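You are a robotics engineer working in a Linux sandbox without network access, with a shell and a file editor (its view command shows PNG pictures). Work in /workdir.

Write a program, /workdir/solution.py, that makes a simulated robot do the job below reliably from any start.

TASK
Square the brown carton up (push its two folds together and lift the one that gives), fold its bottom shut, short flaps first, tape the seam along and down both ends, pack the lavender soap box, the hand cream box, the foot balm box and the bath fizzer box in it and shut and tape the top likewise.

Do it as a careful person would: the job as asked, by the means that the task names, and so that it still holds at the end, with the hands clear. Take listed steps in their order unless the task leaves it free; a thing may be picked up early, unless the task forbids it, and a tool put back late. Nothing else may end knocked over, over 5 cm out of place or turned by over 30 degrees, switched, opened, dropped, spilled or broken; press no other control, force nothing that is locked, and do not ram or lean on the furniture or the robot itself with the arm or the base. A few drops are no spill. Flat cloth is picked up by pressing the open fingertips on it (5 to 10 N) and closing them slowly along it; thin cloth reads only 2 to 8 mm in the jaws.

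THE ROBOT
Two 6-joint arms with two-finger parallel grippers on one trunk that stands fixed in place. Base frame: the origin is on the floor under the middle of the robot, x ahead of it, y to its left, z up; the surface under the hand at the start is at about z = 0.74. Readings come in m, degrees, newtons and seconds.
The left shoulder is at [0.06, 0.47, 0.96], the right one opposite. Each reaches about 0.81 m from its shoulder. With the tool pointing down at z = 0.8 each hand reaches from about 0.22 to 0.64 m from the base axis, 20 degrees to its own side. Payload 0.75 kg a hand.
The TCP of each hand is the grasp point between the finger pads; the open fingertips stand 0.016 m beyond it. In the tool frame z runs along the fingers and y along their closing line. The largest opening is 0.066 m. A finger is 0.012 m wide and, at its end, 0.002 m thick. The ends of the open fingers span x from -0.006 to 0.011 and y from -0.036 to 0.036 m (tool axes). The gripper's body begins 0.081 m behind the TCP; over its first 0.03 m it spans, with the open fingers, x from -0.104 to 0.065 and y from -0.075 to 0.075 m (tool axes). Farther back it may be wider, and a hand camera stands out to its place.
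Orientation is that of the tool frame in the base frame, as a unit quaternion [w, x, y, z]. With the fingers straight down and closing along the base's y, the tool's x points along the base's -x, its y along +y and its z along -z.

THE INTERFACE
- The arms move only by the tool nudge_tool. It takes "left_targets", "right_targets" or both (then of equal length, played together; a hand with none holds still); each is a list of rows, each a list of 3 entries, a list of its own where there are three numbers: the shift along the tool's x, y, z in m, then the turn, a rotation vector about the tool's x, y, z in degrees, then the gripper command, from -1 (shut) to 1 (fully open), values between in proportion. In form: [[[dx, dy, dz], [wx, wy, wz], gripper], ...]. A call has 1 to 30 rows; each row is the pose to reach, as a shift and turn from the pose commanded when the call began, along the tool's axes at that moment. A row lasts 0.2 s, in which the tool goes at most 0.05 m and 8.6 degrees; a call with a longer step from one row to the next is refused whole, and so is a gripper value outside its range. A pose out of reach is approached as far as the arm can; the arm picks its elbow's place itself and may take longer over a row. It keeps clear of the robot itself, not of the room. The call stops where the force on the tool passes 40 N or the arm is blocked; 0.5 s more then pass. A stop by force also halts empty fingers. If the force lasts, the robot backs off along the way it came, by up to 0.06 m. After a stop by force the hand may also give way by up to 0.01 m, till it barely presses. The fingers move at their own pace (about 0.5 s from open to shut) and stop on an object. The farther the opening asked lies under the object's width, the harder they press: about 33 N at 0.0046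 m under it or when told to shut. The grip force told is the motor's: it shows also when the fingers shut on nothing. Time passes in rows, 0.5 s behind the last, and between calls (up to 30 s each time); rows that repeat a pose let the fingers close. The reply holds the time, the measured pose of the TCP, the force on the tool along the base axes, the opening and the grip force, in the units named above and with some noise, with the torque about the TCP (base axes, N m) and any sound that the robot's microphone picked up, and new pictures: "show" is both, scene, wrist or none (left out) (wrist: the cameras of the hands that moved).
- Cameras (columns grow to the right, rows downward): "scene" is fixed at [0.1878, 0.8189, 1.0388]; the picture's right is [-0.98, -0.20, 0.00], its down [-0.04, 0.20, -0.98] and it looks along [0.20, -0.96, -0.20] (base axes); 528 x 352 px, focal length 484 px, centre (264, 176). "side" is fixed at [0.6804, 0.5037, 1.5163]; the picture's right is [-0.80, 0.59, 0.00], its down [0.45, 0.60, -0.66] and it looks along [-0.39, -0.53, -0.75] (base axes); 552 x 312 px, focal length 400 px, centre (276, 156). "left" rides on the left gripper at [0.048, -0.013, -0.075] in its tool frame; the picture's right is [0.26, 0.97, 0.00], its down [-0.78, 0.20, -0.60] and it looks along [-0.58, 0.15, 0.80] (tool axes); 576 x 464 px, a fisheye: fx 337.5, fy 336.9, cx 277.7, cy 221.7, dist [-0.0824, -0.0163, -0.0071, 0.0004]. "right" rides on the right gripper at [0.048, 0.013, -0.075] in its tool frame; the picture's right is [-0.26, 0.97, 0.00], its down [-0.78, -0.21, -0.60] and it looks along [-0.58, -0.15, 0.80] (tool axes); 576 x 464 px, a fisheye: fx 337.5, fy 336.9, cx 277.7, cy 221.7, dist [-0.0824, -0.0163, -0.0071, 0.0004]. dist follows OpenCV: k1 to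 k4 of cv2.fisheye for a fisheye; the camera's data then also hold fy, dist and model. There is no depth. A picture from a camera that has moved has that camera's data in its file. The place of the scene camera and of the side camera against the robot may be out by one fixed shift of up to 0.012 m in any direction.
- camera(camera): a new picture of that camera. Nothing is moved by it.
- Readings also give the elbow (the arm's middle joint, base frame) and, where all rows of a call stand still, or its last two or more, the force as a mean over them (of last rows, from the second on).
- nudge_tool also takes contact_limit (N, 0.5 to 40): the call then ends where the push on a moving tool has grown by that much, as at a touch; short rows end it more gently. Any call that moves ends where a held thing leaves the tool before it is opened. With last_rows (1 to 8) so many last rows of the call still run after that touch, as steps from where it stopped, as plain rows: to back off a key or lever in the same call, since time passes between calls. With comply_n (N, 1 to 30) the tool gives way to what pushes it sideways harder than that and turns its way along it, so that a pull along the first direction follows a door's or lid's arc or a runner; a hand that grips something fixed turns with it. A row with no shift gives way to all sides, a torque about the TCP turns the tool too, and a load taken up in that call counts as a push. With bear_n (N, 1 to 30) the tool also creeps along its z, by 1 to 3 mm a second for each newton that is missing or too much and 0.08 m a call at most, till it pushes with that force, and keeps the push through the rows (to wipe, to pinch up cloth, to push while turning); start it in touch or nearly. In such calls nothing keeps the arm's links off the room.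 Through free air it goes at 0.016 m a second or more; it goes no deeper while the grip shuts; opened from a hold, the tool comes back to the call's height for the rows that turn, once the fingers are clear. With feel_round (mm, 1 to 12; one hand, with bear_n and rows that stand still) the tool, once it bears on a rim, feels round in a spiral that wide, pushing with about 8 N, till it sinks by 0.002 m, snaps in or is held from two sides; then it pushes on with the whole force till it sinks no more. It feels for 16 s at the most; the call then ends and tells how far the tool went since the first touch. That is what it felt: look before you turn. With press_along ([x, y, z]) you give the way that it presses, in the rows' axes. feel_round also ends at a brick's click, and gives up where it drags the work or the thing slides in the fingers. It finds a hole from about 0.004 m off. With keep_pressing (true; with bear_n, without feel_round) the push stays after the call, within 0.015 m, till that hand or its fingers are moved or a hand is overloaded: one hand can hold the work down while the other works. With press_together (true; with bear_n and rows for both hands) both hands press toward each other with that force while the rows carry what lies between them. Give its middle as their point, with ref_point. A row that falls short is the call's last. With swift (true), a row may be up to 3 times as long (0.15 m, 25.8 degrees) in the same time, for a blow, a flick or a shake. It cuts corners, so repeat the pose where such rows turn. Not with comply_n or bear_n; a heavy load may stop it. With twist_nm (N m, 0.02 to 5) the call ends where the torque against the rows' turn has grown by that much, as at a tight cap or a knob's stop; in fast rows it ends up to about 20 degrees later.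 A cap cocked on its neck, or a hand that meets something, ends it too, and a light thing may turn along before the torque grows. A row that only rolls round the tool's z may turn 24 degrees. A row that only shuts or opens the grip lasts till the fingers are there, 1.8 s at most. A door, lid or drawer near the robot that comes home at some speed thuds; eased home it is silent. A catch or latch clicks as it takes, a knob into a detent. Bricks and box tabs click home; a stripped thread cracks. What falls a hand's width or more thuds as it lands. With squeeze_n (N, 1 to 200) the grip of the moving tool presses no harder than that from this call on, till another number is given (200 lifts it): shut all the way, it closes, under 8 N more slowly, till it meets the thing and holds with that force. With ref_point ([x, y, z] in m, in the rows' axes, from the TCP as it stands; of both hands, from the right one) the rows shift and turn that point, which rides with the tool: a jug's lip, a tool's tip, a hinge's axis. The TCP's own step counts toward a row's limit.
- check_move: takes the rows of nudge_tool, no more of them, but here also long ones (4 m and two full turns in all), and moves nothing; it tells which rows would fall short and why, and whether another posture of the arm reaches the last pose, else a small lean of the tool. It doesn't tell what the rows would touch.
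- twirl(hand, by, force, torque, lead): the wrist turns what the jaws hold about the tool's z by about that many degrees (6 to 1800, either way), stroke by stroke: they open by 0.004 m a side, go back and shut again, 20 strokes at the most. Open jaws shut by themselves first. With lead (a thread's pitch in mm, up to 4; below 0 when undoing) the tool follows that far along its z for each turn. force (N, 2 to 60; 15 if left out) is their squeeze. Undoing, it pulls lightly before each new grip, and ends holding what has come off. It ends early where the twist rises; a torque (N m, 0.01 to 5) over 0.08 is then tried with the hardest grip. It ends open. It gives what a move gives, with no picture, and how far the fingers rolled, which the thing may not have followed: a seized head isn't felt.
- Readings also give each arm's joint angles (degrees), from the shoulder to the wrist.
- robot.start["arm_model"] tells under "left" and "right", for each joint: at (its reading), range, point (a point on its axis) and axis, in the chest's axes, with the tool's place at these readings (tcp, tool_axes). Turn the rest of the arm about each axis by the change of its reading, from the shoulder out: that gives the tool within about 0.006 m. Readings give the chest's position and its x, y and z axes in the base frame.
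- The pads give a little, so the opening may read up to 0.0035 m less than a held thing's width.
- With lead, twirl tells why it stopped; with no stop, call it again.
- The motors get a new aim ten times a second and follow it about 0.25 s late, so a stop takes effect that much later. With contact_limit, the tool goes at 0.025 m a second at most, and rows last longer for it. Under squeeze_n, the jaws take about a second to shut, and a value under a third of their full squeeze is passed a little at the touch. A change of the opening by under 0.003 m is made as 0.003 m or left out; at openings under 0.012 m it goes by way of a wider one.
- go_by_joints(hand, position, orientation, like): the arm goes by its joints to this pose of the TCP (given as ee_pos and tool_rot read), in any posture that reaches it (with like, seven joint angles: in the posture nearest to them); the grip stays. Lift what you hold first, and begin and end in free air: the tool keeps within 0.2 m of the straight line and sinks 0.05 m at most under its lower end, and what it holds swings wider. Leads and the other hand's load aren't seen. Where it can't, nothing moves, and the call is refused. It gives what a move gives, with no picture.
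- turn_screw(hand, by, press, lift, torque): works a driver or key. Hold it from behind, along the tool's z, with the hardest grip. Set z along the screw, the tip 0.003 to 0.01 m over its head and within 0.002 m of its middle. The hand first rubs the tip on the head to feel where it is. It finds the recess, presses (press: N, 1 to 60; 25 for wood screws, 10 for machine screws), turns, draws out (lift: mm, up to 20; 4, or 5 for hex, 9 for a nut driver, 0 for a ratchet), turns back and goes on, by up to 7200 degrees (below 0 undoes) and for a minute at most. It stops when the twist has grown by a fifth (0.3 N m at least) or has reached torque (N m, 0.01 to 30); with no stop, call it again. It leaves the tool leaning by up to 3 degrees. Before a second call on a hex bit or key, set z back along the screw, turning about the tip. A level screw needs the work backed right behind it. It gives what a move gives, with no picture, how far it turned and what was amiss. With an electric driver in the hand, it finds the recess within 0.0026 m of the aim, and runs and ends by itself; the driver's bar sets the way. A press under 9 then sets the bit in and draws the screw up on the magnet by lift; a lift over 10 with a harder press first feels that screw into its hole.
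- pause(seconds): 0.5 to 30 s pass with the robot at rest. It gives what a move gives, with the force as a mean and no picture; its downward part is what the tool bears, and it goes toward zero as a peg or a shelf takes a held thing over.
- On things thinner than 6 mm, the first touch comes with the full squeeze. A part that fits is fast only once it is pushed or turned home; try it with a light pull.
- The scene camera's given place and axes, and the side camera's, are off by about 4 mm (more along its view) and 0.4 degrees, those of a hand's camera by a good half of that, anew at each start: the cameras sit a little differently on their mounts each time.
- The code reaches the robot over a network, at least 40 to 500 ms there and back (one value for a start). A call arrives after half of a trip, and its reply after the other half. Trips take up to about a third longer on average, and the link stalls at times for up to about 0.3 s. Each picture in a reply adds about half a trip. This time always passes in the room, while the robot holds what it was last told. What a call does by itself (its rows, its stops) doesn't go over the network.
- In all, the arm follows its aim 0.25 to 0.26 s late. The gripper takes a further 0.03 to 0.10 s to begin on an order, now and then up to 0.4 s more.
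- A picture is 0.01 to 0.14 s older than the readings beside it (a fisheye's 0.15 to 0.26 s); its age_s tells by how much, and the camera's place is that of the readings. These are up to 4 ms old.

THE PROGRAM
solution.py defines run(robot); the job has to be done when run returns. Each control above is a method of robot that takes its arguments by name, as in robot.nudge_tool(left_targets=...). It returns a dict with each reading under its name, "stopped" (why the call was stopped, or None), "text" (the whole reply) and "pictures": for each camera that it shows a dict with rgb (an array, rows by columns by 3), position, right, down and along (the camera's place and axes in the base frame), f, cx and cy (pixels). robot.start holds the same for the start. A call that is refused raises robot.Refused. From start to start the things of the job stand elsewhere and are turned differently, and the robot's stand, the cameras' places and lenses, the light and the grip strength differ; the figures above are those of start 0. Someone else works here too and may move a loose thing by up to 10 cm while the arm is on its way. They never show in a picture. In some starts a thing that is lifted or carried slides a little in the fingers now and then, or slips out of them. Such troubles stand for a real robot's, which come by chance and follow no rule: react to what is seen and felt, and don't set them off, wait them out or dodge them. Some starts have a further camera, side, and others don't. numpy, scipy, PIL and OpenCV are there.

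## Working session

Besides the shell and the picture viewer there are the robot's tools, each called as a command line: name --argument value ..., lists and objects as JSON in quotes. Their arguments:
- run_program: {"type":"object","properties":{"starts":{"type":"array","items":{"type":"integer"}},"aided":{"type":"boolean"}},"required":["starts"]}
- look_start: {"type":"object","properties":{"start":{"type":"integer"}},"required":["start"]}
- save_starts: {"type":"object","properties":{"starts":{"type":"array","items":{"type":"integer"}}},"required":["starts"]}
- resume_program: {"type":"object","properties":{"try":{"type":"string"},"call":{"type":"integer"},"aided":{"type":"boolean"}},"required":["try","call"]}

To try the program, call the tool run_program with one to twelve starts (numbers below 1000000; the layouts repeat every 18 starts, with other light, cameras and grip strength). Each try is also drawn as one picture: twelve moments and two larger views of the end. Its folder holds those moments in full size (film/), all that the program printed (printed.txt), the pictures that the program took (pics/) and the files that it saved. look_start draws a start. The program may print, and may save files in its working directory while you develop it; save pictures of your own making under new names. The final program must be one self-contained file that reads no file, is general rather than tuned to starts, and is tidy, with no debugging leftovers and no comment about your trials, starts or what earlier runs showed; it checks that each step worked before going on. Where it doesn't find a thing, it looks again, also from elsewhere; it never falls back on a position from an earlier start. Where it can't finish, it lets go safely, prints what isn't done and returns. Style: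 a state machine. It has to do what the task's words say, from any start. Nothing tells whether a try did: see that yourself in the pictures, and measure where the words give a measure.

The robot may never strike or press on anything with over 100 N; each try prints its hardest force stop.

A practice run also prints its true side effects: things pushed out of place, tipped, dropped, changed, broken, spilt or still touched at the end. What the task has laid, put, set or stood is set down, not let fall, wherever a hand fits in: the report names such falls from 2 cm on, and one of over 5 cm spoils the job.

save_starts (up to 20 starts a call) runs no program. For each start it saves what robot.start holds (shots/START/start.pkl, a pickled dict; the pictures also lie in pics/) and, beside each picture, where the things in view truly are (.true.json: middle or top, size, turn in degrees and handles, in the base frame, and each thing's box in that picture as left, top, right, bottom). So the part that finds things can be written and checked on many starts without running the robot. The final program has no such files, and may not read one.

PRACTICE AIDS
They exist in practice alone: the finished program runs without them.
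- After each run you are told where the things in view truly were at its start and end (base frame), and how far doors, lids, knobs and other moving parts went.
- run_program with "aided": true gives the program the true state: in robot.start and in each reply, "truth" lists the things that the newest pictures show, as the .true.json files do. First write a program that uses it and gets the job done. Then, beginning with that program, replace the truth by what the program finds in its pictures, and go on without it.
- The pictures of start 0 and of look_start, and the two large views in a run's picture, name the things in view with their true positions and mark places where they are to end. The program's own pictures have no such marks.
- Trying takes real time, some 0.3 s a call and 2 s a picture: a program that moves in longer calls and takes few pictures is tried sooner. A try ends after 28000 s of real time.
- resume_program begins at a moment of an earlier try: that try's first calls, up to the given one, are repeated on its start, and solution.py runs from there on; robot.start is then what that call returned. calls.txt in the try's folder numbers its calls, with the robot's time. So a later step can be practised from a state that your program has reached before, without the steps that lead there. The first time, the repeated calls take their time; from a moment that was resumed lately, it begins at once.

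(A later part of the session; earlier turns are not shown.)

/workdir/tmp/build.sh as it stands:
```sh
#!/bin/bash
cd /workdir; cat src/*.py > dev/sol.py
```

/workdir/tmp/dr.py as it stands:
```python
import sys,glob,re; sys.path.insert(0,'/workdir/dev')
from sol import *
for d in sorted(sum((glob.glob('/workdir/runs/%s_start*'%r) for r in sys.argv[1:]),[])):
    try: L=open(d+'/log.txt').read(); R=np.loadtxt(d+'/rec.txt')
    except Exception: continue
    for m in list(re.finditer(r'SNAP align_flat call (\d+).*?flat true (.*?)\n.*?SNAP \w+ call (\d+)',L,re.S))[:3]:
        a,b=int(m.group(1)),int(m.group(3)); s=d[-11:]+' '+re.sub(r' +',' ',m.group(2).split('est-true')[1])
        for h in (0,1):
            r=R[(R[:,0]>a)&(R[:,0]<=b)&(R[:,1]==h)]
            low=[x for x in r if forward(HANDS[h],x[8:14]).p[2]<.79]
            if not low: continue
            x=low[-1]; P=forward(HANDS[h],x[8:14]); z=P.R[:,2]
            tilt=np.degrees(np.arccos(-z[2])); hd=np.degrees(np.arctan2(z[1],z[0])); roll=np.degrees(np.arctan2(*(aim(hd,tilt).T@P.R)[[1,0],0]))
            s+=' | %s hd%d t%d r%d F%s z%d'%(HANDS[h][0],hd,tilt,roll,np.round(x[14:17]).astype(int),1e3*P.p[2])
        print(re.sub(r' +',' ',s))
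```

```bash
cd /workdir && grep "flat true\|tray true\|^>>" runs/089_start14/log.txt | head -24 | cut -c1-120; python3 tmp/dr.py 089; cat dev/dry.py; ls runs/089_start14 | head -8; grep -n "def begin" -A25 dev/lab.py; grep -n "def snap" -A12 dev/lab.py
```

```text
>> survey
>> calibrate
   flat true [ 0.366 -0.209  0.74 ] -107.0 est-true [-1. -1.  0.] -0.3
>> take stock
   flat true [ 0.366 -0.209  0.74 ] -107.0 est-true [-1. -1.  0.] -0.3
   tray true [0.477, 0.144, 0.746] 95.0 est-true [-0.  1. -6.]
>> clear tray
   flat true [ 0.366 -0.209  0.74 ] -107.0 est-true [-1. -1.  0.] -0.3
   tray true [0.441, 0.215, 0.746] 95.0 est-true [-0.  2. -6.]
>> align flat
   flat true [ 0.395 -0.192  0.74 ] -108.0 est-true [-5. -1.  0.] 0.7
>> sight flat
   flat true [ 0.395 -0.192  0.74 ] -108.0 est-true [-2. -1.  0.] -0.1
>> align flat
   flat true [ 0.399 -0.188  0.74 ] -108.0 est-true [-2. -1.  0.] -0.1
>> sight flat
   flat true [ 0.399 -0.188  0.74 ] -108.0 est-true [-1. -1.  0.] 0.0
>> align flat
   flat true [ 0.399 -0.184  0.74 ] -108.0 est-true [-2. -5.  0.] 0.0
>> sight flat
   flat true [ 0.399 -0.184  0.74 ] -108.0 est-true [-2. -0.  0.] 0.2
>> align flat
   flat true [ 0.4   -0.185  0.74 ] -108.0 est-true [-3. -3.  0.] 0.2
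>> sight flat
089_start14 [-5. -1. 0.] 0.7 | r hd67 t26 r179 F[-8 -5 16] z768
089_start14 [-2. -1. 0.] -0.1 | r hd67 t26 r179 F[-8 -8 17] z769
089_start14 [-2. -5. 0.] 0.0 | r hd68 t26 r-179 F[-2 -5 8] z769
089_start19 [ 3. -10. 0.] -1.0
089_start20 [-1. -2. 0.] -0.6 | r hd69 t25 r-178 F[-7 -6 14] z767
089_start24 [ 0. -4. 0.] -1.0 | l hd-74 t32 r-98 F[ 3 -6 2] z760 | r hd68 t27 r96 F[-4 -2 5] z770
"""planning dry run on pickled layouts: python3 dev/dry.py run k"""
import sys,time,os; sys.dont_write_bytecode=True; sys.path.insert(0,'/workdir/dev')
import sol
from sol import *
import fake,pickle,lab
np.set_printoptions(precision=3,suppress=True,linewidth=170)
SOFT=('fingers','long flaps do','not square','come down')
def expect_(c,m):
    if not c and not any(w in m for w in SOFT): raise Trouble(m)
sol.expect=expect_; sol.measure_hold=lambda *a:GUN_HOLD
class Dry(Job):
    def look(s,hand): s.wait(); return None
    def inspect(s,hand,points,count=1):
        v=Job.inspect(s,hand,points,count)
        if len(v)<count: print('    FEW VIEWS',hand,len(v))
        return v
    def step(s,state):
        s.visits[state]+=1; return getattr(s,state)()
    def find_carton(s,*a,**k):
        for h in HANDS: s.inspect(h,s.carton.points())
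    def check_carton(s,*h): pass
    def find_tray(s,v): pass
    def sight(s,hand,name,count): s.park(hand); return count
    def learn(s): pass
    def find_boxes(s,v,n):
        if not s.boxes: Job.find_boxes(s,v,n)
    def carry_carton(s,goal):
        a=s.carton.rim; r=Job.carry_carton(s,goal); print('    carry',a.p,round(a.yaw),'->',s.carton.rim.p,round(s.carton.rim.yaw),'goal',goal.p,round(goal.yaw)); return r
    def pinch(s,h,f,rims,b=0):
        r=Job.pinch(s,h,f,rims,b)
        if r: print('    pinched to',rims[-1].p,round(rims[-1].yaw))
        return r
    def slide(s,way,grips,*a):
        r=Job.slide(s,way,grips,*a); print('    slide',list(grips),way[0].p,round(way[0].yaw),'->',way[-1].p,round(way[-1].yaw),r); return r
    def tape(s): s.go("right", taping_plan(s.carton.rim)[0][2]); return "tape_end"
    def tape_end(s): s.stroke=None; s.rise('right',height=.1); return 'return_gun'
if __name__=='__main__':
  for k in sys.argv[2:]:
    j,t=pickle.load(open(f'/workdir/runs/{sys.argv[1]}_start{k}/job.pkl','rb')); f=fake.Fake('start1')
    f.cmd={h:a.sent for h,a in j.arms.items()}; f.q={h:a.read_joints() for h,a in j.arms.items()}
    s=Dry(f); s.__dict__.update({n:v for n,v in j.__dict__.items() if n not in('robot','things')})
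    for a in s.arms.values(): a.holds=None; a.source=None; a.unsure=False
    Arm.has_grip=lambda a:True
    state='take_stock'; print('=== layout',k); f0,m0=sol.fit_gun,sol.match_top
    try:
      while state:
        t0=time.process_time(); r0=f.r['time']; sol.print=lambda *a:None; was=state; state=s.step(state)
        if was=='take_stock': sol.fit_gun=lambda v,g:(g,1); sol.match_top=lambda v,b,n,*a:(n,1); print('  gun',s.gun.p,round(s.gun.yaw),'table',s.table.outline[:,0].min(0),s.table.outline[:,0].max(0))
        extra=''
        if was=='sight_flat': extra=s.squaring_ease(s.flat)
        if was=='fold_long_flaps': extra=s.closing_ease(s.carton)
        print('  %s cpu %.0f robot %.0f'%(was,time.process_time()-t0,f.r['time']-r0),extra)
        if s.visits[was]>6: raise Trouble('loop')
    except Trouble as e: print('  TROUBLE in',state,e)
    s.robot=None; pickle.dump((s,state),open(f'/tmp/dry{k}.pkl','wb')); sol.fit_gun,sol.match_top=f0,m0
calls.txt
film
film.png
log.txt
pics
printed.txt
rec.txt
solution.py
53:def begin(robot):
54-    tap=Tap(robot); sol.print=say
55-    if robot.start.get('time',0)>0:
56-        job,label,tap.n,tr=pickle.load(open(nearest(robot.start),'rb')); tap.truth={**tr,**tap.truth}; job.robot=tap
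57-        for a in job.arms.values(): a.reply=robot.start
58-        for k,v in dict(heard='',gun_home=None,failures=Counter(),to_do=[SQUARING]*(label in('survey','calibrate','take_stock','clear_tray','align_flat','sight_flat','open_flat','straighten','stand_up'))+[BOTTOM]*(job.carton is None or job.carton.depth==ON_FLAPS and label!='turn_over')+list(job.boxes or [])+[TOP,TIDYING]).items(): job.__dict__.setdefault(k,v)
59-        for a in job.arms.values(): a.__dict__.setdefault('source',(job.gun_home or job.gun)@GUN_GRASP if job.gun else None)
60-        for a in job.arms.values(): a.__dict__.setdefault('unsure',False)
61-        if getattr(job,'stroke',None) and len(job.stroke.aim)==6: job.stroke.aim=np.r_[job.stroke.aim,0]; job.stroke.droop=0.
62-        if label=='pack': label='pick_box'
63-        if job.gun_home is None: job.gun_home=job.gun
64-        log('resumed',label,tap.n); tap.job=job; return job,label
65-    tap.job=Job(tap); return tap.job,None
66-def st(job,tag=''):
67-    log('#%d t=%.1f %s'%(job.robot.n,job.robot.last['time'],tag),*['%s e%s %.1f° F%s w%.1f'%(h[0],np.round((a.pose.p-a.target.p)*1e3,1),a.pose.gap(a.target)[1],np.round(a.force,1),a.width*1e3) for h,a in job.arms.items()])
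68-def pic(job,cam,name=None):
69-    p=job.robot.camera(camera=cam)['pictures'][cam]
70-    Image.fromarray(p['rgb']).save('v_%03d_%s.png'%(job.robot.n,name or cam)); return p
71-def carton(job,cams=('side',),tag=''):
72-    fr=set(); tap=job.robot
73-    for c in cams: pic(job,c,c+('_'+tag if tag else '')); fr|=tap.fresh
74-    t=tap.truth; c=t.get('brown carton',{})
75-    log('   carton#%d'%tap.n,tag,'' if 'brown carton' in fr else 'STALE',c.get('centre'),c.get('yaw'),c.get('tilt'),' '.join('%s=%d'%(''.join(w[0] for w in n.split()[2:]),t[n]['now']) for n in sorted(fr) if 'now' in t[n]))
76-def keep(view,name):
77-    Image.fromarray(view.rgb).save('v_%s.png'%name); pickle.dump(view,open('v_%s.pkl'%name,'wb'))
78-def true_flat(job):
48:def snap(job,label):
49-    tap=job.robot; job.wait(0.5); job.robot=None
50-    for a in job.arms.values(): a.reply={k:v for k,v in a.reply.items() if k not in('pictures','truth')}
51-    pickle.dump((job,label,tap.n,tap.truth),open(key(tap.last),'wb')); job.robot=tap
52-    log('SNAP',label,'call',tap.n,'t',tap.last['time'])
53-def begin(robot):
54-    tap=Tap(robot); sol.print=say
55-    if robot.start.get('time',0)>0:
56-        job,label,tap.n,tr=pickle.load(open(nearest(robot.start),'rb')); tap.truth={**tr,**tap.truth}; job.robot=tap
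57-        for a in job.arms.values(): a.reply=robot.start
58-        for k,v in dict(heard='',gun_home=None,failures=Counter(),to_do=[SQUARING]*(label in('survey','calibrate','take_stock','clear_tray','align_flat','sight_flat','open_flat','straighten','stand_up'))+[BOTTOM]*(job.carton is None or job.carton.depth==ON_FLAPS and label!='turn_over')+list(job.boxes or [])+[TOP,TIDYING]).items(): job.__dict__.setdefault(k,v)
59-        for a in job.arms.values(): a.__dict__.setdefault('source',(job.gun_home or job.gun)@GUN_GRASP if job.gun else None)
60-        for a in job.arms.values(): a.__dict__.setdefault('unsure',False)
```

View /workdir/runs/089_start14/film.png

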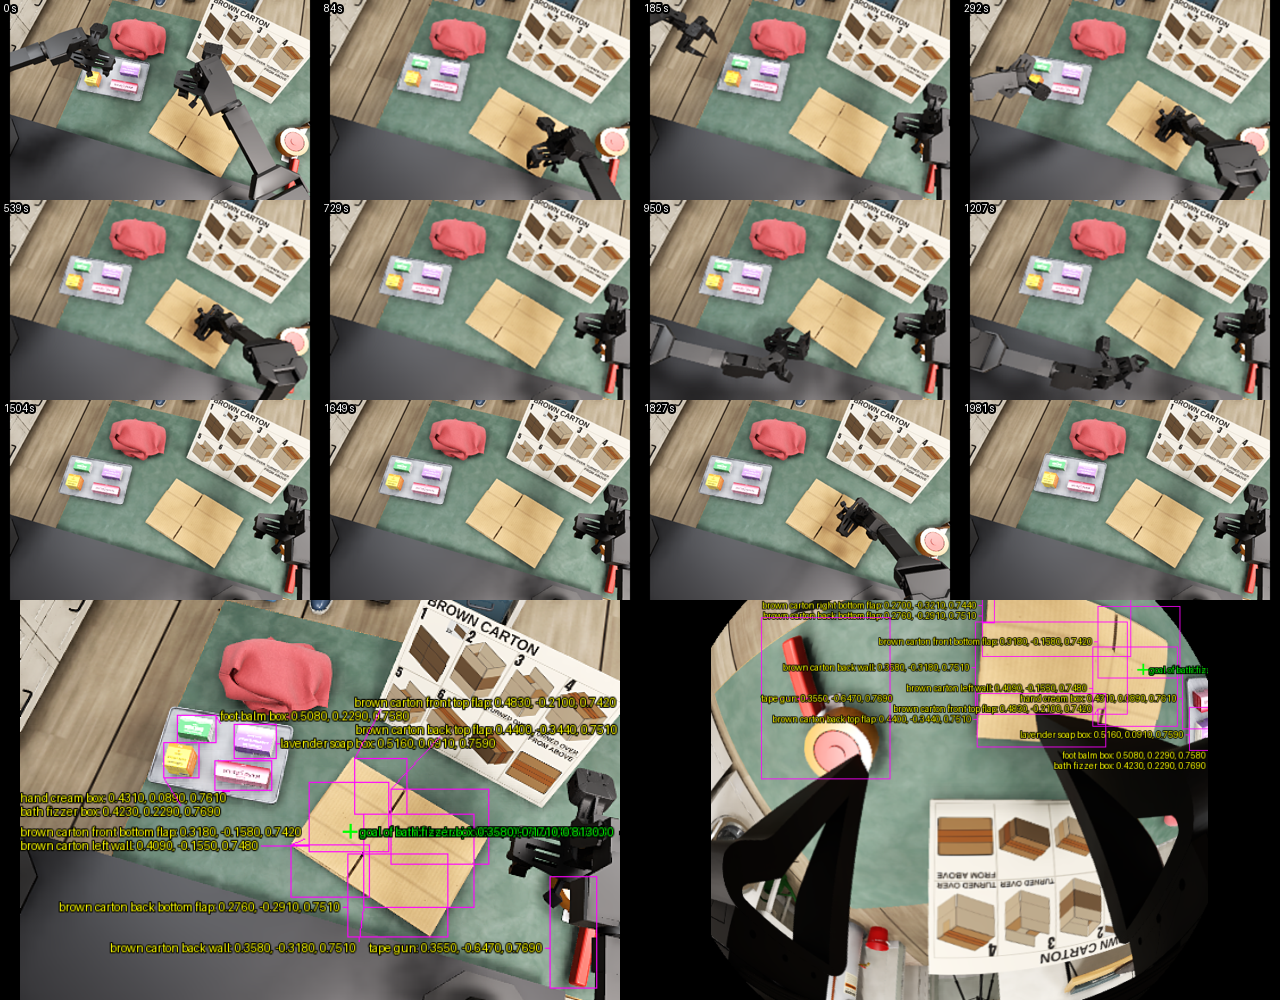

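```bash
cd /workdir && grep -n "def key" -A12 dev/lab.py | head -20; sed -n 1,60p src/61_touches.py; cat src/45_table.py
```

```text
40:def key(r): return '/workdir/snaps/%.1f_%s.pkl'%(r['time'],'_'.join('%.3f'%x for x in list(r['right_ee_pos'])+list(r['left_ee_pos'])))
41-def nearest(r):
42-    import glob
43-    me=np.r_[r['time']*.002,r['right_ee_pos'],r['left_ee_pos']]
44-    def d(f):
45-        v=np.array([float(x) for x in os.path.basename(f)[:-4].split('_')]); v[0]*=.002
46-        return round(np.abs(v-me).max()/.0015),-os.path.getmtime(f)
47-    f=min(glob.glob('/workdir/snaps/*.pkl'),key=d); assert d(f)[0]<3,(f,d(f)); return f
48-def snap(job,label):
49-    tap=job.robot; job.wait(0.5); job.robot=None
50-    for a in job.arms.values(): a.reply={k:v for k,v in a.reply.items() if k not in('pictures','truth')}
51-    pickle.dump((job,label,tap.n,tap.truth),open(key(tap.last),'wb')); job.robot=tap
52-    log('SNAP',label,'call',tap.n,'t',tap.last['time'])


# ------------------------------------------------------------ the touches
# Each function gives the touch of one hand in one piece of work, for some stage of that work. A plan is a list of
# (hand, points of the hand, poses): the poses that the work takes a hand through, for finding a place to do it in.

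BACK_CORNER, FRONT_CORNER = vec(-0.002, 0, 0.016), vec(0.010, 0, 0.016)
SIDE = {"left": -1, "right": 1}


def both(touch, frame, *stages):
    return [[touch(frame, hand, *stage) for stage in stages] for hand in HANDS]


def plan_for(openings, paths):
    return [(hand, hand_points(opening), path) for hand, opening, path in zip(HANDS, openings, paths)]


def foremost(R, direction):
    """The corner of a fingertip that meets a surface first."""
    return max((BACK_CORNER, FRONT_CORNER), key=lambda corner: (R @ corner) @ direction)


def dragging(way, point, R):
    """A shut hand comes down on a point of a thing and takes it along a way."""
    spots = [place @ point for place in way]
    return ([Touch(Pose(), FINGERTIP, R, spots[0] + (0, 0, height)) for height in (0.065, 0.008, 0)]
            + [Touch(Pose(), FINGERTIP, R, b, 4 * unit(b - a + 1e-9)) for a, b in zip(spots, spots[1:])])


# Squaring, in the flat carton's frame. `near` is where the left hand has found the near fold.

def backstop(flat, x, z, push=0, press=0):
    """The left fingertips behind the near fold."""
    return Touch(flat, (0.004, -0.002, 0.016), aim(0, 41, -90), (x, 0, z), (push, 0, -press))


def poke(flat, x, z, push=0, press=0):
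    """The right fingertips against the far fold."""
    return Touch(flat, BACK_CORNER, aim(180, 36), (x, 0, z), (-push, 0, -press))


def far_fold(near, angle):
    """The far fold's x and z when the end walls stand at an angle."""
    return vec(near + LENGTH, BOARD) + WIDTH * np.array(cos_sin(angle))


def lift_fold(flat, near, angle, force):
    at = far_fold(near, angle)
    return poke(flat, *at, *force * unit(at - (near, BOARD)))


UPPER_FINGER = vec(0.004, 0.034, 0.016)


def straddle(flat, near, angle, push=0, press=0, back=0.0, up=0.0):
    """The right hand astride the far fold, one finger on top of the carton."""
    x, z = far_fold(near, angle) + (back - np.interp(angle, (68, 90), (0.071, 0.058)), BOARD + up)
    return Touch(flat, UPPER_FINGER, aim(180, 22, 90), (x, 0, z), (-push, 0, -press))



# --------------------------------------------------------------- the table

CLUTTER_HEIGHT = 0.28


class Table:
    """What the pictures show of the table: its outline, and the line behind which other things stand on it."""

    def __init__(self, views, footprints):
        xs, self.ys = np.arange(0.1, 0.9, 0.005), np.arange(-0.95, 0.8, 0.005)
        x, y = np.meshgrid(xs, self.ys)
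        grid, votes, looks = np.stack([x, y, np.full_like(x, TABLE)], -1), 0, 0
        for view in views:
            steep = unit(view.pose.p - grid)[..., 2] > 0.45
            votes = votes + steep * (view.sample(view.evidence(is_surely_mat), grid) > 0.6)
            looks = looks + steep * view.sample(view.clear, grid).astype(int)
        free = cv2.morphologyEx((votes > looks // 8).astype(np.uint8), cv2.MORPH_OPEN, np.ones((3, 3)))
        _, labels, sizes, _ = cv2.connectedComponentsWithStats(free)
        free &= sizes[labels, cv2.CC_STAT_AREA] > 1200
        if not free.any():
            raise Trouble("the table does not show in the pictures")
        self.outline = cv2.convexHull(grid[free > 0][:, :2].astype(np.float32))
        for corners in footprints:
            hull = cv2.convexHull(np.round((corners[:, :2] - grid[0, 0, :2]) / 0.005).astype(np.int32))
            cv2.fillConvexPoly(free, hull, 1)
            cv2.polylines(free, [hull], True, 1, 4)
        low, high = self.outline[:, 0].min(0), self.outline[:, 0].max(0)
        taken = (free == 0) & (x > low[0] + 0.15) & (y > low[1]) & (y < high[1]) & (looks > 1)
        taken = cv2.morphologyEx(taken.astype(np.uint8), cv2.MORPH_OPEN, np.ones((13, 13)))
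        far = np.where(taken.any(1), xs[taken.argmax(1)], xs[-1])
        self.far = (far + 2 * np.abs(self.ys[:, None] - self.ys)).min(1)

    def depth(self, points):
        """How far the outermost of these points lies within the table's edges."""
        return min(cv2.pointPolygonTest(self.outline, (float(x), float(y)), True) for x, y, _ in points)

    def distance(self, points):
        """The least distance to the things at the back, which are taken to lean away like the leaflet."""
        x, y, z = (points - (0, 0, TABLE)).T
        return np.maximum(0.89 * (np.interp(y, self.ys, self.far) + 0.5 * z - x), z - CLUTTER_HEIGHT).min()
```

```bash
cd /workdir && bash tmp/build.sh && wc -l src/*.py dev/sol.py
```

```text
   186 src/10_geometry.py
   266 src/20_motion.py
   163 src/25_space.py
   210 src/30_camera.py
    99 src/40_flat.py
    42 src/45_table.py
    93 src/50_views.py
   111 src/60_carton.py
   181 src/61_touches.py
   111 src/62_boxes.py
   254 src/65_gun.py
   324 src/70_bench.py
   516 src/80_job.py
  2556 dev/sol.py
  5112 total
```

```bash
cd /workdir && cat src/65_gun.py
```

```text
# ------------------------------------------------------------ the tape gun
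# Its frame lies on the table under its middle, x from the handle to the roller. It is taken by the handle from above;
# when lifted it swivels in the fingers till the handle's end meets the hand. Upright, its weight twists it a little.

ROLLER, ROLLER_RADIUS = vec(0.1415, -0.0505, 0.029), 0.012
GUN_WEIGHT, GUN_MIDDLE, GUN_HANDLE, HANDLE_WIDTH = 4.5, vec(0.02, 0, 0.029), vec(-0.05, -0.018, 0.029), 0.022
GUN_PARTS = [((-0.154, -0.03, 0.01), (-0.03, -0.007, 0.048)), ((-0.02, -0.047, 0), (0.09, 0.063, 0.058)),
             ((0.09, -0.063, 0), (0.154, -0.025, 0.058))]
SEAM, WALL_END, TOP_LEAN, FULL_LEAN = BOARD + ROLLER_RADIUS, -0.037, 1, 82


def gun_grasp(height):
    """The tool's pose in the gun's frame, with the fingertips so high over the table."""
    return placed(FINGERTIP, aim(0), (-0.058, -0.018, height))


def gun_hold(height):
    """The tool's pose in the frame of the gun once that has swivelled."""
    pivot = vec(0.003, 0, 0.008)
    return gun_grasp(height) @ Pose(pivot, rot_y(-32 - 600 * height)) @ Pose(-pivot)


def drum(x, y, radius, low, high):
    return np.array([(x + radius * c, y + radius * s, z) for c, s in map(cos_sin, range(0, 360, 15)) for z in (low, high)])


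GUN_GRASP, GUN_HOLD = gun_grasp(0.007), gun_hold(0.005)
GUN_LOAD = GUN_HOLD.inv() @ np.vstack([block_points(*part, 0.03) for part in GUN_PARTS])
GUN_SHAPE = [np.array([(x, -0.018 + sy * y, 0.0295 + sz * z) for x in (-0.1535, -0.033)
                       for y, z in ((0.011, 0.0125), (0.007, 0.0165)) for sy in (-1, 1) for sz in (-1, 1)]),
             drum(0.035, 0.008, 0.054, 0.005, 0.055), drum(0.14, -0.052, ROLLER_RADIUS, 0.005, 0.053)]


def fit_gun(views, guess):
    """The gun's place on the table near a guess, and the share of its outline that fits."""
    x, share, count = fit_outline(views, is_not_mat, lambda x: [moved(guess, *x) @ part for part in GUN_SHAPE], vec(0.02, 0.02, 8))
    return moved(guess, *x), share * (count > 50)


def spot_gun(view):
    """The gun's place, found by its red handle, and the share of its outline that fits."""
    grid, handle = plan_grid(on_table(0.42, -0.52, 0), 0.32, 0.004, 0.035), GUN_SHAPE[0].mean(0) * (1, 1, 0)
    place = match_plan(view.sample(view.evidence(is_red), grid), grid, [GUN_SHAPE[0] - handle], range(0, 180, 4))[0]
    return max((fit_gun([view], place @ Pose(R=rot_z(turn)) @ Pose(-handle)) for turn in (0, 180)), key=lambda fit: fit[1])


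def measure_hold(view, tool):
    """How the gun sits in the hand, from the rim of its roll, which shows between the fingers; None if it does not."""
    tape = view.evidence(is_tape)
    band = np.array([[(-0.015, y, 0.055 + z) for y in np.linspace(-0.029, -0.017, 9)] for z in np.linspace(-0.002, 0.002, 8)])

    def contrast(hold):
        values = view.sample(tape, tool @ hold.inv() @ band)
        return values[:4].mean() - values[4:].mean()

    hold = max(map(gun_hold, np.arange(-0.005, 0.016, 0.0004)), key=contrast)
    return hold if contrast(hold) > 0.5 else None


def gun_hand(rim, x, y, z, lean, hold=GUN_HOLD):
    """The tool pose that sets the roller at x, y, z in the rim's frame, the gun leaning forward by so much.

    It is set a little askew, so that pushing on it does not swivel it back in the fingers."""
    upright, skew = np.array([[1.0, 0, 0], [0, 0, 1], [0, -1, 0]]), 1 + 1.7 * max(cos_sin(lean)[1], 0)
    return rim @ placed(ROLLER, upright @ rot_z(90 + lean) @ rot_y(skew), (x, y, z)) @ hold


def steepest_lean(rim, z):
    """How far the gun may lean with its roller at this height before the hand meets the robot's stand."""
    return min(np.degrees(np.arccos((STAND.high[2] + 0.015 - rim.p[2] - z) / 0.253)) - 11.7, FULL_LEAN)


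class Stroke:
    """Leads the gun's roller along the seam through stations (x, y, z, lean, push along x, push along z)."""

    def __init__(self, rig, rim, hold, station):
        self.rig, self.arm, self.rim, self.hold = rig, rig.right, rim, hold
        self.station, self.aim = np.array(station, float), np.r_[station, 0]
        self.side, self.droop, self.extra = 0.0, 0.0, np.zeros(3)
        self.q = self.arm.solve(gun_hand(rim, *station[:4]), self.arm.q)
        self.width, rig.heard = self.arm.width, ""

    def seat(self, droop):
        """The tool's pose in the gun's frame, and the roller in the tool's, where the gun has drooped by so many degrees."""
        hold = self.hold @ Pose(R=rot_z(-droop))
        return hold, hold.inv() @ ROLLER

    def posture(self, aim):
        """Joint angles that put the roller in place and, near a straight wrist, give up a little of the gun's bearing."""
        hold, roller = self.seat(aim[6])
        wanted, last = gun_hand(self.rim, *aim[:4], hold), self.q

        def misfit(q):
            tool = self.arm.place(q)
            return np.r_[(tool @ roller - wanted @ roller) / 0.0003, to_rotvec(wanted.R.T @ tool.R) / 3,
                         (q - last) / vec(30, 30, 30, 2.5, 30, 30)]

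        self.q = least_squares(misfit, last).x
        push = self.rim.R @ (vec(aim[4], 0, aim[5]) + self.extra)
        return self.q + self.arm.give(self.q, vec(0, 0, GUN_WEIGHT), hold.inv() @ GUN_MIDDLE) + self.arm.give(self.q, push, roller)

    def run(self, *stations, speed=0.02):
        """Go through stations in one move."""
        track = []
        for station in stations:
            last, self.station = self.aim, np.array(station, float)
            self.aim = np.r_[self.station + (0, self.side, 0, 0, 0, 0), self.droop]
            self.aim[3] = min(self.aim[3], steepest_lean(self.rim, self.aim[2]))
            step = np.abs(self.aim - last)
            count = max(np.linalg.norm(step[:3]) / speed / ROW_TIME, step[3] / 12 / ROW_TIME, step[4:].max() / 2, 1)
            track += [self.posture(aim) for aim in np.linspace(last, self.aim, 1 + int(np.ceil(count)))[1:]]
        stopped = self.rig.play({"right": [(q, SHUT) for q in track + track[-1:]]})
        expect(not stopped, f"the tape gun was stopped: {stopped}")
        expect(self.arm.has_grip(), "the tape gun has slipped out of the fingers")
        self.width = min(self.width, self.arm.width)

    def error(self):
        """From where the roller would be in an unyielding grip to where it is aimed, in the rim's frame."""
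        return self.aim[:3] - self.rim.inv() @ (self.arm.pose @ self.seat(self.aim[6])[1])

    def twist(self):
        """How far the handle forces the jaws apart, which it does from about 2 N across the gun."""
        return self.arm.width - self.width

    def trail(self):
        """With the gun upright in free air: how far the roller trails by the twist that has stayed."""
        return np.interp(self.twist(), (0.0001, 0.0003, 0.001), (0, 0.012, 0.018))

    def hears(self, sound):
        """Whether there was this sound since it was last asked for. Tape rips as it is laid, and snaps where it is cut."""
        heard, self.rig.heard = sound in self.rig.heard, self.rig.heard.replace(sound, "")
        return heard

    def correct(self, within=0.004):
        """Push against whatever holds the roller off its aim, along the axes on which it does not press."""
        free = vec(abs(self.station[4]) < 3, 1, self.station[5] == 0)
        self.extra *= free
        for _ in range(4):
            error = self.error() * free
            if np.abs(error).max() < within:
                return
            stiffness = self.rim.R.T @ self.arm.stiffness(self.seat(self.aim[6])[1]) @ self.rim.R
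            self.extra = np.clip(self.extra + 0.7 * (stiffness @ error) * free, -10, 10)
            self.run(self.station)

    def press(self, *stations):
        """Go through stations till tape comes off the roll. Returns whether it did."""
        self.hears("rip")
        for station in stations:
            self.run(station)
            self.correct()
            if self.hears("rip"):
                return True
        return False

    def lay(self, part, *stations):
        """Like press, but if no tape comes, go back and try a little to either side."""
        back, middle = self.station, self.side
        for side in (0, -0.009, 0.009):
            if side:
                self.side = middle + side
                self.run(back)
            if self.press(*stations):
                return
        raise Trouble(f"no tape comes off the roll on {part}")

    def expect_whole(self, part):
        expect(not self.hears("snap"), f"the tape has broken on {part}")

    def climb(self, y):
        """Up the far wall. The weaker the grip, the more the gun leans, so that its weight helps to press the roller on."""
        weak = np.interp(self.arm.reply["right_gripper_force"], (22, 30), (1, 0))
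        lean, z = 9 + 7 * weak, -0.036 + 0.008 * weak
        self.run((-0.13, y, z, lean, 0, 0))
        self.correct()
        self.lay("the far end", *[(x + shift, y, z + rise, lean, 5, 0) for x in (-0.104, -0.096, -0.088)
                                  for shift, rise in ((0, 0), (0.003, 0.012))])
        x = self.station[0]
        self.hears("snap")
        self.press((x + 0.005, y, -0.011, lean + 2, 5, 0), (x + 0.012, y, -0.004, lean + 2, 5, 0))
        self.run((self.station[0], y, 0.006, lean + 2, 5, 0), (-0.096, y - 0.003, 0.022, 6, 3, 0))

    def roll(self, y, *xs):
        """Along the top, bearing on it at the height where it is felt to be."""
        for x in xs:
            height = np.clip(self.aim[2] - self.error()[2], SEAM - 0.008, SEAM + 0.012)
            self.lay("the seam", (x, y, height, TOP_LEAN, 1, -7))
            expect(self.twist() < 0.002, "the roller has caught on something")

    def feel_top(self):
        """Set the roller down lightly, and from now on take heights from where it comes to rest."""
        x, y, _, lean = self.station[:4]
        self.run((x, y, SEAM, lean, 0, -5))
        self.rim = self.rim.shifted(0, 0, np.clip(-self.error()[2], -0.012, 0.012))

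    def feel_edge(self, y, skew):
        """Roll on till the roller drops over the near edge, and from now on take places from that edge and its wall."""
        for x in np.arange(0.104, 0.15, 0.007):
            self.run((x, y, SEAM - 0.004, FULL_LEAN, 0, -3))
            if x > 0.11 and self.error()[2] > 0.003:
                edge = vec(BODY[0], 0, 0)
                shift = np.clip(x - self.error()[0] - 0.117, -0.004, 0.025)
                self.rim = self.rim @ Pose(edge + (shift, 0, 0), rot_z(-skew)) @ Pose(-edge)
                self.aim[0] -= shift
                return
        raise Trouble("the roller does not come to the near edge")

    def descend(self, y):
        """Down the near wall till tape has come off there. The gun droops as it is pressed on, and the wrist makes up for that."""
        rips = 0
        for x, side in ((0.113, 0), (0.108, 0), (0.104, -0.009), (0.104, 0.009), (0.098, 0)):
            self.side = side
            if self.station[4] < 0:
                self.run((0.124, y, self.station[2], FULL_LEAN, 0, 0))
            self.run((0.122, y, -0.008, FULL_LEAN, 0, 0))
            self.correct()
            self.hears("rip")
            for z in (-0.01, -0.023, WALL_END):
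                self.expect_whole("the near end")
                self.run((x, y, z, FULL_LEAN, -5, 0))
                expect(self.error()[0] < 0.016, "the roller is not on the near wall")
                self.droop = np.interp(self.twist(), (0.0002, 0.0006, 0.005), (0, 6.5, 20))
                ripped = self.hears("rip")
                rips += ripped
            if ripped or rips > 1:
                return
        raise Trouble("no tape comes off the roll on the near end")

    def cut(self, y):
        """Tip the gun back till its blade has cut the tape."""
        self.rig.heard = ""
        for lean in (54, 45, 35, 25, 18):
            self.run((self.station[0] + 0.002, y, WALL_END, lean, -3, 0))
            if self.rig.heard.rfind("snap") > self.rig.heard.rfind("rip"):
                return
            self.correct(0.006)

    def leave(self):
        """Take the roller off the wall that it is on, and up."""
        x, y, z, lean = self.station[:4]
        x = np.copysign(0.13, x) if z < 0 else x
        self.extra[:] = 0
        self.run((x, y, self.aim[2] + 0.006, lean, 0, 0))
        self.run((x, y, 0.04, max(lean, 40) if x > 0.1 else lean, 0, 0), speed=0.06)


def taping_plan(rim):
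    """The stroke in two runs, since the wrist passes through straight as the gun leans forward."""
    upright = [(-0.15, 0, -0.02, 9), (-0.095, 0, -0.036, 13)] + [(x, 0, SEAM, TOP_LEAN) for x in (-0.09, 0, 0.09)]
    leaning = [(x, -0.01, z, steepest_lean(rim, z)) for x, z in ((0.094, SEAM), (0.123, -0.008), (0.11, WALL_END))]
    return [("right", np.vstack([hand_points(HANDLE_WIDTH), GUN_LOAD]), [gun_hand(rim, *station) for station in run])
            for run in (upright, leaning)]
```

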